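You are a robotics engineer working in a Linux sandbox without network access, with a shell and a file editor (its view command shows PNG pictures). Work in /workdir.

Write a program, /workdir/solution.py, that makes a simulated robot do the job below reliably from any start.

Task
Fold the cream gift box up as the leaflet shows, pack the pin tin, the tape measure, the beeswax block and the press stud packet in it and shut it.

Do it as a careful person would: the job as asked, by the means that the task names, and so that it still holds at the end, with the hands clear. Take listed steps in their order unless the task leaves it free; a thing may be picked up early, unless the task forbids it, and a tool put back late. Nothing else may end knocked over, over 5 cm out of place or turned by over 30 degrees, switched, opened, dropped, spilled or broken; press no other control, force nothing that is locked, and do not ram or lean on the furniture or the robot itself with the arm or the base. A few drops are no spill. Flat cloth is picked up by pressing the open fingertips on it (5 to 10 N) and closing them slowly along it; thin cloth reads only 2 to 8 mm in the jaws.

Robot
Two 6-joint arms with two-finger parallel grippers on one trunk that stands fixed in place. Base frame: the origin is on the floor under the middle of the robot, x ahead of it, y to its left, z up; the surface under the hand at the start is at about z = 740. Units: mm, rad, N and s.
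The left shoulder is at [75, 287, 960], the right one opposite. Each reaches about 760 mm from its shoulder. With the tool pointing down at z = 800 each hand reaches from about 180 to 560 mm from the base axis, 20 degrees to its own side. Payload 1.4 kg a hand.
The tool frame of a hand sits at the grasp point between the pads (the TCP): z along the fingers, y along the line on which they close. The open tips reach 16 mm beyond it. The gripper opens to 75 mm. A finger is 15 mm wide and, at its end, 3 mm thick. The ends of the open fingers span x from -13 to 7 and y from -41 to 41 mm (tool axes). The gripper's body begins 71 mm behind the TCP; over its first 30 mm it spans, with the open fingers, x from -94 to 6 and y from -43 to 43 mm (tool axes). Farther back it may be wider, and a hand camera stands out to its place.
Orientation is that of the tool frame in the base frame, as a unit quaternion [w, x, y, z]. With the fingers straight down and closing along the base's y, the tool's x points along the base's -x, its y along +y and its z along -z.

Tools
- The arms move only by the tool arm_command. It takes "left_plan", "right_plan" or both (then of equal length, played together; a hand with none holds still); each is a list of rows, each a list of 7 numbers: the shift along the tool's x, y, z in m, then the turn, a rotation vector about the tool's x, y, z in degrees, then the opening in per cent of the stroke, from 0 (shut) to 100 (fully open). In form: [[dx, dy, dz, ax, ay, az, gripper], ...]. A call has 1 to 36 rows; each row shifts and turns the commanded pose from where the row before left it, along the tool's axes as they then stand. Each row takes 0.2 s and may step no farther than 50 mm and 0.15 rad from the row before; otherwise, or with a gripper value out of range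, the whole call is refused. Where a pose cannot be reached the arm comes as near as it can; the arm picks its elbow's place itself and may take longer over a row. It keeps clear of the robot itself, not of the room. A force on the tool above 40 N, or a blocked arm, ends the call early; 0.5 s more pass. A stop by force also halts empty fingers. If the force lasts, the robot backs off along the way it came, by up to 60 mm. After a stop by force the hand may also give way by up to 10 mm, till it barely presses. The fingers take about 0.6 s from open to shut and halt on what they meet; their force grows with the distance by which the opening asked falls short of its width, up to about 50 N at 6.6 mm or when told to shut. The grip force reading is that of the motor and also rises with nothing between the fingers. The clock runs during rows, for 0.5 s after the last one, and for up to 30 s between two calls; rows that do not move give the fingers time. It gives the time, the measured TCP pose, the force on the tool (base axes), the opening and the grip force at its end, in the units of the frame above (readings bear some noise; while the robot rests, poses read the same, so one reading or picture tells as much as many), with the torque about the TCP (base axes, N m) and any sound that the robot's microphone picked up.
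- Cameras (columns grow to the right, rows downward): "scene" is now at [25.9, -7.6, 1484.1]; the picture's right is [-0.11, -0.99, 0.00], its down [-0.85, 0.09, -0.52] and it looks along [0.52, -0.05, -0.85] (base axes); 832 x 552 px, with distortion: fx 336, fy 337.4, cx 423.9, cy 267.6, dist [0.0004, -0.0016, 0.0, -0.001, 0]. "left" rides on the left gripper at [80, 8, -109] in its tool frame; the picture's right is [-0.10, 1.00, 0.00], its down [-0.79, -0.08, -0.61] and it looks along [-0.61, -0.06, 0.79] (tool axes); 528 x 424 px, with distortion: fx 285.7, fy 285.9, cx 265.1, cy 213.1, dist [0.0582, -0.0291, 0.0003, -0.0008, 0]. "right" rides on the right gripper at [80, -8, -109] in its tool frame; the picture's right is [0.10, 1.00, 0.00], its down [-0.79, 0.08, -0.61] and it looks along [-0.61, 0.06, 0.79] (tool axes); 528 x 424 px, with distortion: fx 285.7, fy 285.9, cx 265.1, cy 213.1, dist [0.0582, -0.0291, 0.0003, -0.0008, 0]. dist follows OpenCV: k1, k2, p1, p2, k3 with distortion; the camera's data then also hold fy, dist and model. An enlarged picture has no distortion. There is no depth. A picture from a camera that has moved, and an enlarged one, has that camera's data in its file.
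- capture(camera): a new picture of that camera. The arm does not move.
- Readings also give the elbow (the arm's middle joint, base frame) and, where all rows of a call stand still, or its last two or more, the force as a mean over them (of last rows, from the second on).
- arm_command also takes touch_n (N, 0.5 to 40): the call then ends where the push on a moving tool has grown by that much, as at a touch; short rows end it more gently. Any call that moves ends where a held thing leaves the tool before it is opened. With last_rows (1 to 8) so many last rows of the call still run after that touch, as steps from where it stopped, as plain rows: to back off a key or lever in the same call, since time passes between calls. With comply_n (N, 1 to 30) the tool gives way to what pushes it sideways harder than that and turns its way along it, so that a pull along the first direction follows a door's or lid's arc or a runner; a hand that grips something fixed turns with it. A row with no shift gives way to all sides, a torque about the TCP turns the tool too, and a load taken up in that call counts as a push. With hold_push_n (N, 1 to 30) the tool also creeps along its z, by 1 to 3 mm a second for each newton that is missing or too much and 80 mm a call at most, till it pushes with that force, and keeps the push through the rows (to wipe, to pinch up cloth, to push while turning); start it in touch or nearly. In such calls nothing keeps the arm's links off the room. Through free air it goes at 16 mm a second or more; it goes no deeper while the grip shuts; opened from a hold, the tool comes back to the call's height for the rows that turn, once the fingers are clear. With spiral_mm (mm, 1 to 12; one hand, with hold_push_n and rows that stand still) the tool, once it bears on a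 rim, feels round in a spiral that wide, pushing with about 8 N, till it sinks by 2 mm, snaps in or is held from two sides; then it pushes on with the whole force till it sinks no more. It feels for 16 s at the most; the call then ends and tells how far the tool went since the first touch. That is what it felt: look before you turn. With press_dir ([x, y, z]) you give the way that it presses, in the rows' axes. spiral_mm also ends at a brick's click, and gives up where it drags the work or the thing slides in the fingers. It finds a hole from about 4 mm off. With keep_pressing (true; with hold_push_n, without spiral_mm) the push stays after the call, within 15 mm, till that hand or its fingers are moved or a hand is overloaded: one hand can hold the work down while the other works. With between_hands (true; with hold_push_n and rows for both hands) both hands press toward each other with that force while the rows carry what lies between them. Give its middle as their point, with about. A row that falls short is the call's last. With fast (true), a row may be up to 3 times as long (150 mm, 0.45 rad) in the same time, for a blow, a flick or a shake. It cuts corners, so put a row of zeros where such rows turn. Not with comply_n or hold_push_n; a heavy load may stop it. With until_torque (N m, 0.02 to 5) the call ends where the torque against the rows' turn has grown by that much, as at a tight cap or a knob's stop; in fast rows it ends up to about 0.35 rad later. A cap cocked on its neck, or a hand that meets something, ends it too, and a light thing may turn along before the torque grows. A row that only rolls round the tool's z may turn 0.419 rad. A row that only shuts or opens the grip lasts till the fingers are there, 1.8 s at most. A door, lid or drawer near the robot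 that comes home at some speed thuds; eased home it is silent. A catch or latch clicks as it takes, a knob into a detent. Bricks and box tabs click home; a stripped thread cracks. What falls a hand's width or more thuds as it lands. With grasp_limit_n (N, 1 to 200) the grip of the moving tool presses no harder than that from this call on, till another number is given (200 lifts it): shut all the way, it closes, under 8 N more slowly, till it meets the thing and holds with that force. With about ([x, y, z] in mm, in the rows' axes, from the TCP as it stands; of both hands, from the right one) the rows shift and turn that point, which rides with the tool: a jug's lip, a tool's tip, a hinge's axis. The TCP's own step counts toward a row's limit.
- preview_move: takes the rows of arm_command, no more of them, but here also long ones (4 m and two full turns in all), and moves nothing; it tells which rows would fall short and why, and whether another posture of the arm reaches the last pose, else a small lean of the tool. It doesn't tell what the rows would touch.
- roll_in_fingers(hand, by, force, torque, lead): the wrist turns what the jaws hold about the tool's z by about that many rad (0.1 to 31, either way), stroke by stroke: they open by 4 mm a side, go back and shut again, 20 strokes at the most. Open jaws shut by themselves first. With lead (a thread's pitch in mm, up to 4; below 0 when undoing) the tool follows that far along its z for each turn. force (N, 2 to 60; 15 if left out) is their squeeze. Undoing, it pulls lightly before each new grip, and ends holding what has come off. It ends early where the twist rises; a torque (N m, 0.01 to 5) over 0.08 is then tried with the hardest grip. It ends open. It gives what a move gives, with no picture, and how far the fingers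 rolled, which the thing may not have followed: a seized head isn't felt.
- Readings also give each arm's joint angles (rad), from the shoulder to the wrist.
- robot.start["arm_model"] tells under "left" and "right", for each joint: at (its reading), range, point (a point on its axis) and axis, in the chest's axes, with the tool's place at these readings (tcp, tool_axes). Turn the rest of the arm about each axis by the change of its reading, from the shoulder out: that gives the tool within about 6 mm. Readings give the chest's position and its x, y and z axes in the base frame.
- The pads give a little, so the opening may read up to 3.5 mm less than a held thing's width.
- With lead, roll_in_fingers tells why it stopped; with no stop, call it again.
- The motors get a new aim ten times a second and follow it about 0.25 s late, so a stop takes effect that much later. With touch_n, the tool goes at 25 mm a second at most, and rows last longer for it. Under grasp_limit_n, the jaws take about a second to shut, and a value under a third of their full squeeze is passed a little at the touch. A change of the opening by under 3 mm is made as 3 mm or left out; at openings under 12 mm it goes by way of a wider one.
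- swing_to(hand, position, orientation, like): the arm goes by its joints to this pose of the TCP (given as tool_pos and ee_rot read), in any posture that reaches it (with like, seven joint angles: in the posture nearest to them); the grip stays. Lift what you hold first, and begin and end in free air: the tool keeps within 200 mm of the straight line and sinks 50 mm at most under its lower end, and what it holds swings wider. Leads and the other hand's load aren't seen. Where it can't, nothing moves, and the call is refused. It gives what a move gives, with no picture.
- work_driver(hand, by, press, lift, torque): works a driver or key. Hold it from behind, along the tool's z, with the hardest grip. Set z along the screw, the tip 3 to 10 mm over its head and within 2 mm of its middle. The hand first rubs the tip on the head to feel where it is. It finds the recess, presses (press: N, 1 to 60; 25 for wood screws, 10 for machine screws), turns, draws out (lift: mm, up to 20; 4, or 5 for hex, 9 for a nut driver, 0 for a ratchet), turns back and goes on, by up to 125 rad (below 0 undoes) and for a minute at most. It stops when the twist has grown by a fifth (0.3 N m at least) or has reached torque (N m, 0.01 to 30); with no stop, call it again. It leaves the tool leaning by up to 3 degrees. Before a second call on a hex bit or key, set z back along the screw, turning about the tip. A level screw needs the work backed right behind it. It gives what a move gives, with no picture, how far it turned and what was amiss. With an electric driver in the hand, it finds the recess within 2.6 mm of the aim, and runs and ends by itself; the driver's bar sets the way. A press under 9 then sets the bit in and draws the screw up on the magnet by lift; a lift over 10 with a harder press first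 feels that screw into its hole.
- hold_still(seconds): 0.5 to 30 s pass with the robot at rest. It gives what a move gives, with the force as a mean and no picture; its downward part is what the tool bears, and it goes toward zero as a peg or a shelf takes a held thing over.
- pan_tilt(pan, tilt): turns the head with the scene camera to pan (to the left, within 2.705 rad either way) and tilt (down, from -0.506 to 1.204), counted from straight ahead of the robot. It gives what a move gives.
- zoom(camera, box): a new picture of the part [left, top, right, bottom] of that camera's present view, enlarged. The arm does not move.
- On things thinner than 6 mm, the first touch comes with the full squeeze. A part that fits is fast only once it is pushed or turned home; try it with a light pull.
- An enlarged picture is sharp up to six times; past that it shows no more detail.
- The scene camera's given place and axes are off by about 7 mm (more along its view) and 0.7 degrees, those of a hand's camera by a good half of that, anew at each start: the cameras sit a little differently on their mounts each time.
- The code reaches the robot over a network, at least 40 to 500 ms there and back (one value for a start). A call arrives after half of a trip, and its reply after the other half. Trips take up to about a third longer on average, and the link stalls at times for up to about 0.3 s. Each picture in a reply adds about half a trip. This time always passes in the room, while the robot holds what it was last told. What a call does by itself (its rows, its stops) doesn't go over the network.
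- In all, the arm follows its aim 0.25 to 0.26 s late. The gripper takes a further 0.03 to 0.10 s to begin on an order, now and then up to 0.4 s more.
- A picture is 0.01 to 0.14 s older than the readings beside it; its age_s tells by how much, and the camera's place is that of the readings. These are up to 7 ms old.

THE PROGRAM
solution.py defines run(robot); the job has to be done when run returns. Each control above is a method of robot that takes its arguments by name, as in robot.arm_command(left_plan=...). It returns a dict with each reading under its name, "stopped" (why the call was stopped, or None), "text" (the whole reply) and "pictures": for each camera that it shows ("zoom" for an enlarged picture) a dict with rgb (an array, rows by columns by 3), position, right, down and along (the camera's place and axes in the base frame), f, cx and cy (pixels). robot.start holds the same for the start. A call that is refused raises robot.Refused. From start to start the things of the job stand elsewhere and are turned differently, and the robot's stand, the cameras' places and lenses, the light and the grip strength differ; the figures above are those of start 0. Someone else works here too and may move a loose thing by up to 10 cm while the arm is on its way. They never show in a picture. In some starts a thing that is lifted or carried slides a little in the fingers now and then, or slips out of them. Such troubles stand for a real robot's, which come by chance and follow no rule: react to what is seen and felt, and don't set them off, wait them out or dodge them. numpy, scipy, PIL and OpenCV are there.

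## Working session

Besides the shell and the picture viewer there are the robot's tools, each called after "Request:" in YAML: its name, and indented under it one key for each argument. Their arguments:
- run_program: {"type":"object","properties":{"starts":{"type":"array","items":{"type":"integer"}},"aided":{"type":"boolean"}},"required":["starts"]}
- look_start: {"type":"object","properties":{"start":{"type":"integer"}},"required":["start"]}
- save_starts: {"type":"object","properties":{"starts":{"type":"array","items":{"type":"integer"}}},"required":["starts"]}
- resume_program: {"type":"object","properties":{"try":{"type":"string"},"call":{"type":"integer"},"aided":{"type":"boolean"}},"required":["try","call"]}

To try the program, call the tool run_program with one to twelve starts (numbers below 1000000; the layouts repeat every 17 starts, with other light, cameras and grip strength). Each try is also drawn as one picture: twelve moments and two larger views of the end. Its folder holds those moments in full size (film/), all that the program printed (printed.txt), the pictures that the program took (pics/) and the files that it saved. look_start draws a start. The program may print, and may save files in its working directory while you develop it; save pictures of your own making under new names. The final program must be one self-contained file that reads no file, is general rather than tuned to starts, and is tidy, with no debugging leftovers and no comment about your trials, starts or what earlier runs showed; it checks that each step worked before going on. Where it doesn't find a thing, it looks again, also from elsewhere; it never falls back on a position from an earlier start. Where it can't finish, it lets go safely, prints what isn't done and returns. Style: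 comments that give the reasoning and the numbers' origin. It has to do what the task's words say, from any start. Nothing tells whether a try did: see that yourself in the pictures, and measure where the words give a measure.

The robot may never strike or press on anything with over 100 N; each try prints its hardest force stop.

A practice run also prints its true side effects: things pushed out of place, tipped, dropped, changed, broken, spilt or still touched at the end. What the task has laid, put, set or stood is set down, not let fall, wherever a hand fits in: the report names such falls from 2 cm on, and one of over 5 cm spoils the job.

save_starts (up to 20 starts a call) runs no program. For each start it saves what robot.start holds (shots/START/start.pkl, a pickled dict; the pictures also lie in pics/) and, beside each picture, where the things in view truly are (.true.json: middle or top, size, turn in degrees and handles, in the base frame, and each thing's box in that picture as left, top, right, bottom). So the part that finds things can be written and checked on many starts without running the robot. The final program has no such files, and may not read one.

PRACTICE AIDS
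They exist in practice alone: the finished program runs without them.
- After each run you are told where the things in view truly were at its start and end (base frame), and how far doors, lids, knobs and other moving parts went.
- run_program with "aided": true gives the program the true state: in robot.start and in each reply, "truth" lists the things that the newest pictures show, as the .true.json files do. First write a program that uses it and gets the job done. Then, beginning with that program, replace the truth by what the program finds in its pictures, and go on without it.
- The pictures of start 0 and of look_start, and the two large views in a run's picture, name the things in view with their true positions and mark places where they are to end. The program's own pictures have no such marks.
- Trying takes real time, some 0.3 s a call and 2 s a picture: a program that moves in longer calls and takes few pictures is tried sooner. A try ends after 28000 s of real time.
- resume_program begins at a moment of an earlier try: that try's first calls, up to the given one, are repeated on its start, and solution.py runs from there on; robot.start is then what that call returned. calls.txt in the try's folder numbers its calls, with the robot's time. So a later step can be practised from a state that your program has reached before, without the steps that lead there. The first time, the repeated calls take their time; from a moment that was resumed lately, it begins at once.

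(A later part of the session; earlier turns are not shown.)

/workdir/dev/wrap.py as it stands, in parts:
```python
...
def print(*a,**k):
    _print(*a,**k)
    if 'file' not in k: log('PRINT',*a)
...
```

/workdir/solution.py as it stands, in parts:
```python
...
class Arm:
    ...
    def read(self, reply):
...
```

View /workdir/m1.png

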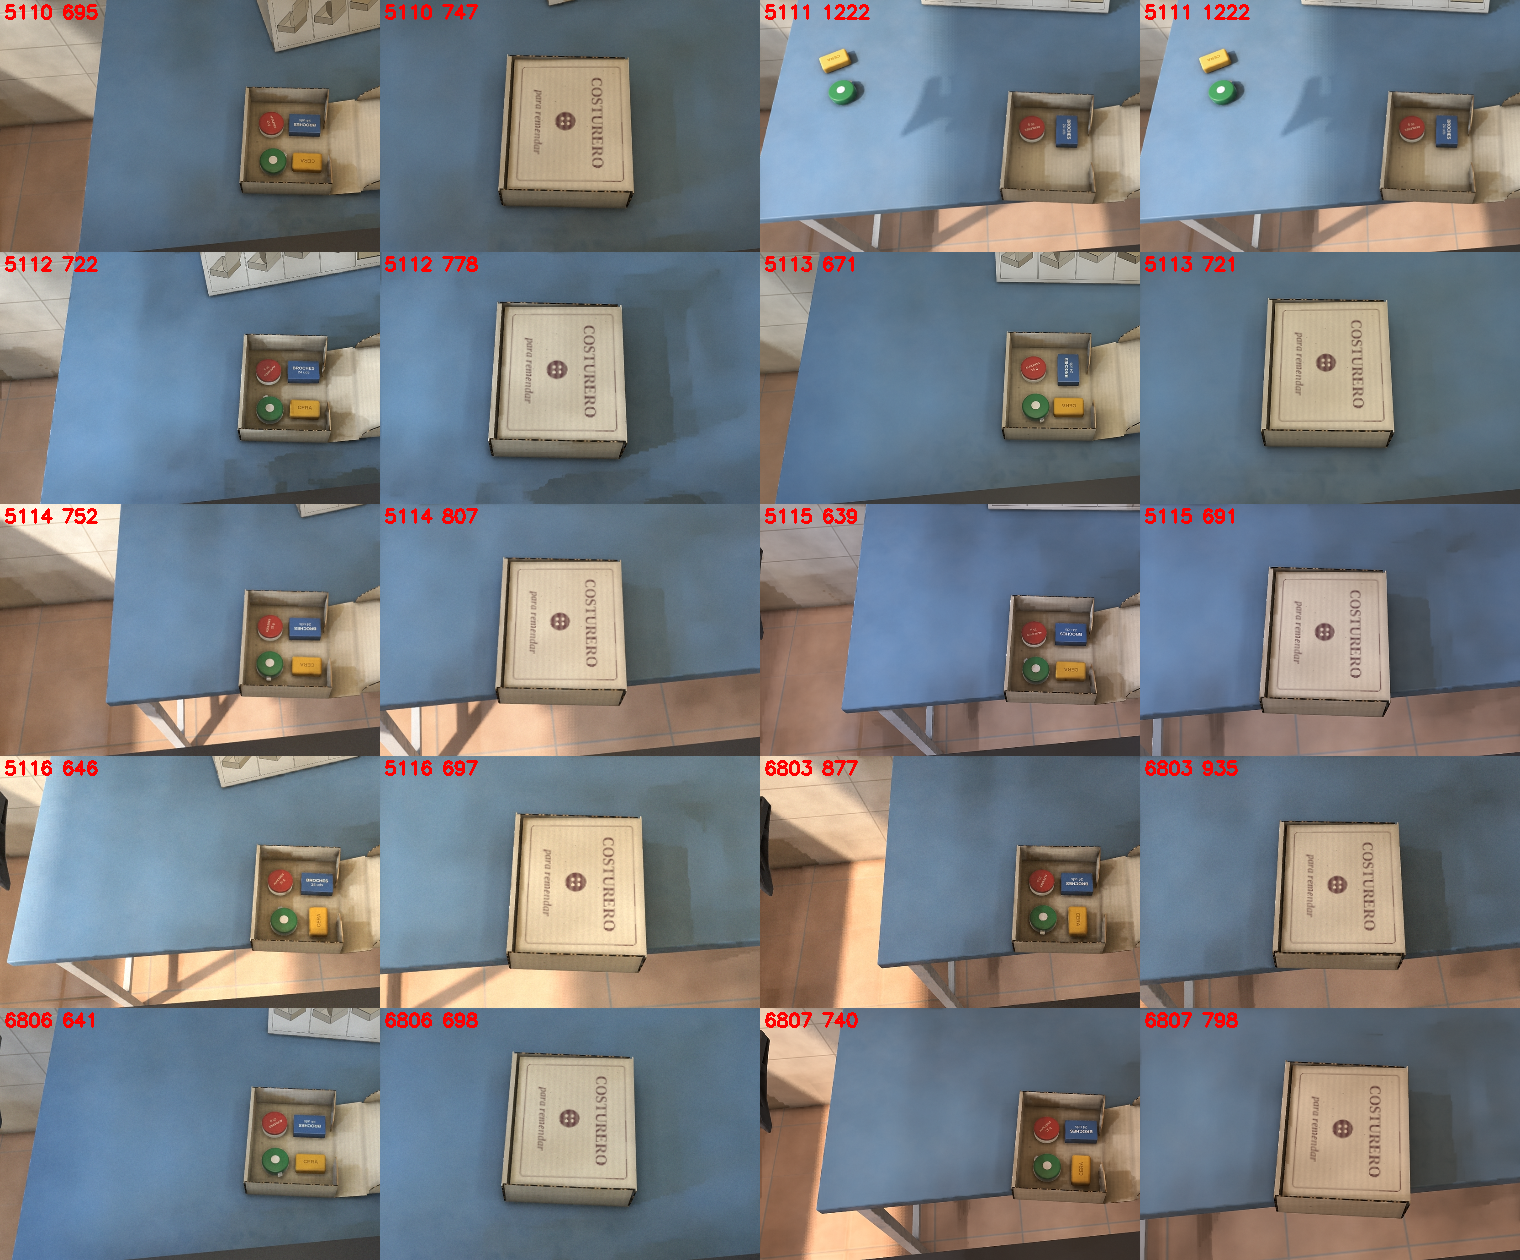

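View /workdir/m2.png

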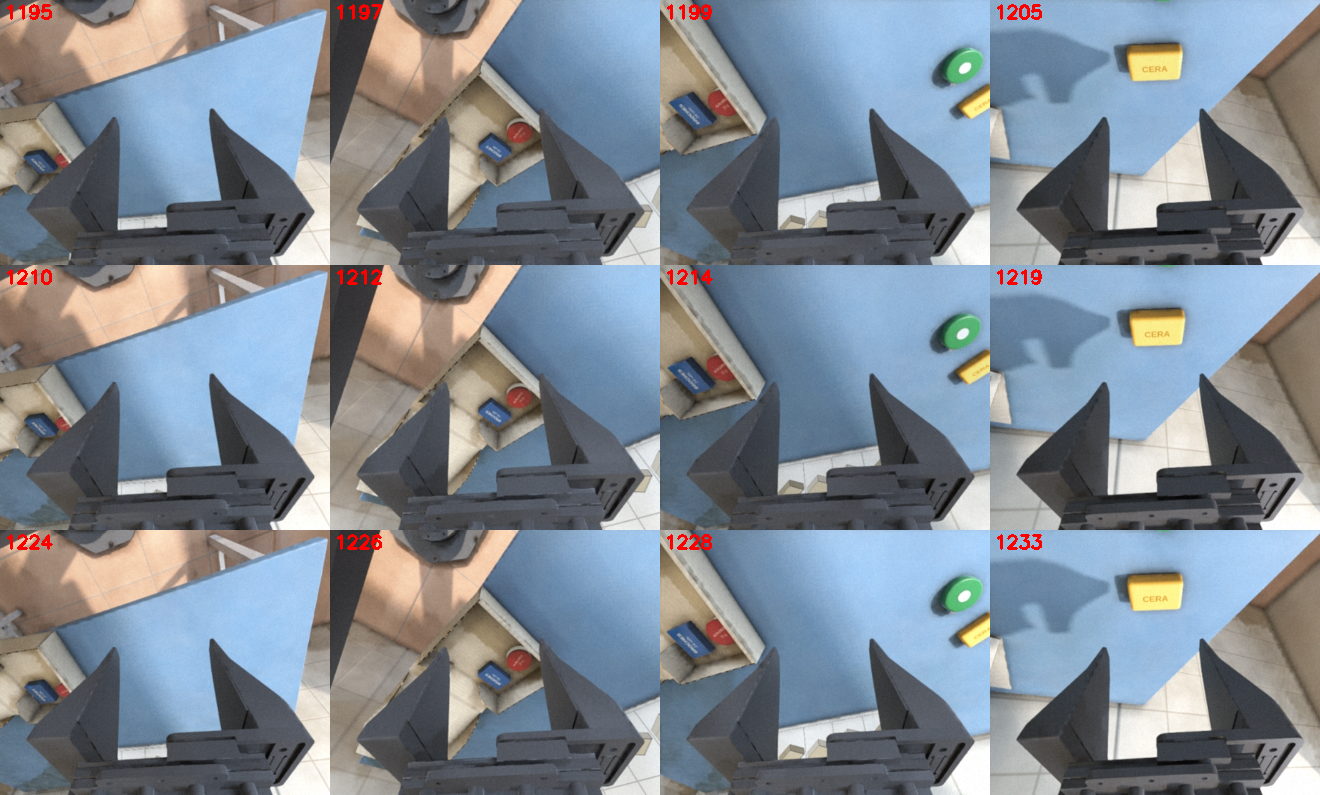

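```bash
cd /workdir; cmp solution.py dev/final_d.txt && echo identical; wc -l solution.py; python3 -c "import ast;ast.parse(open('solution.py').read());print('parses')"; grep -nE "open\(|pickle|imwrite|\.save\(|truth|np\.load" solution.py | head; ls -d */ | tail -20
```

```text
identical
1972 solution.py
parses
dev/
old/
pics/
runs/
shots/
start0/
```

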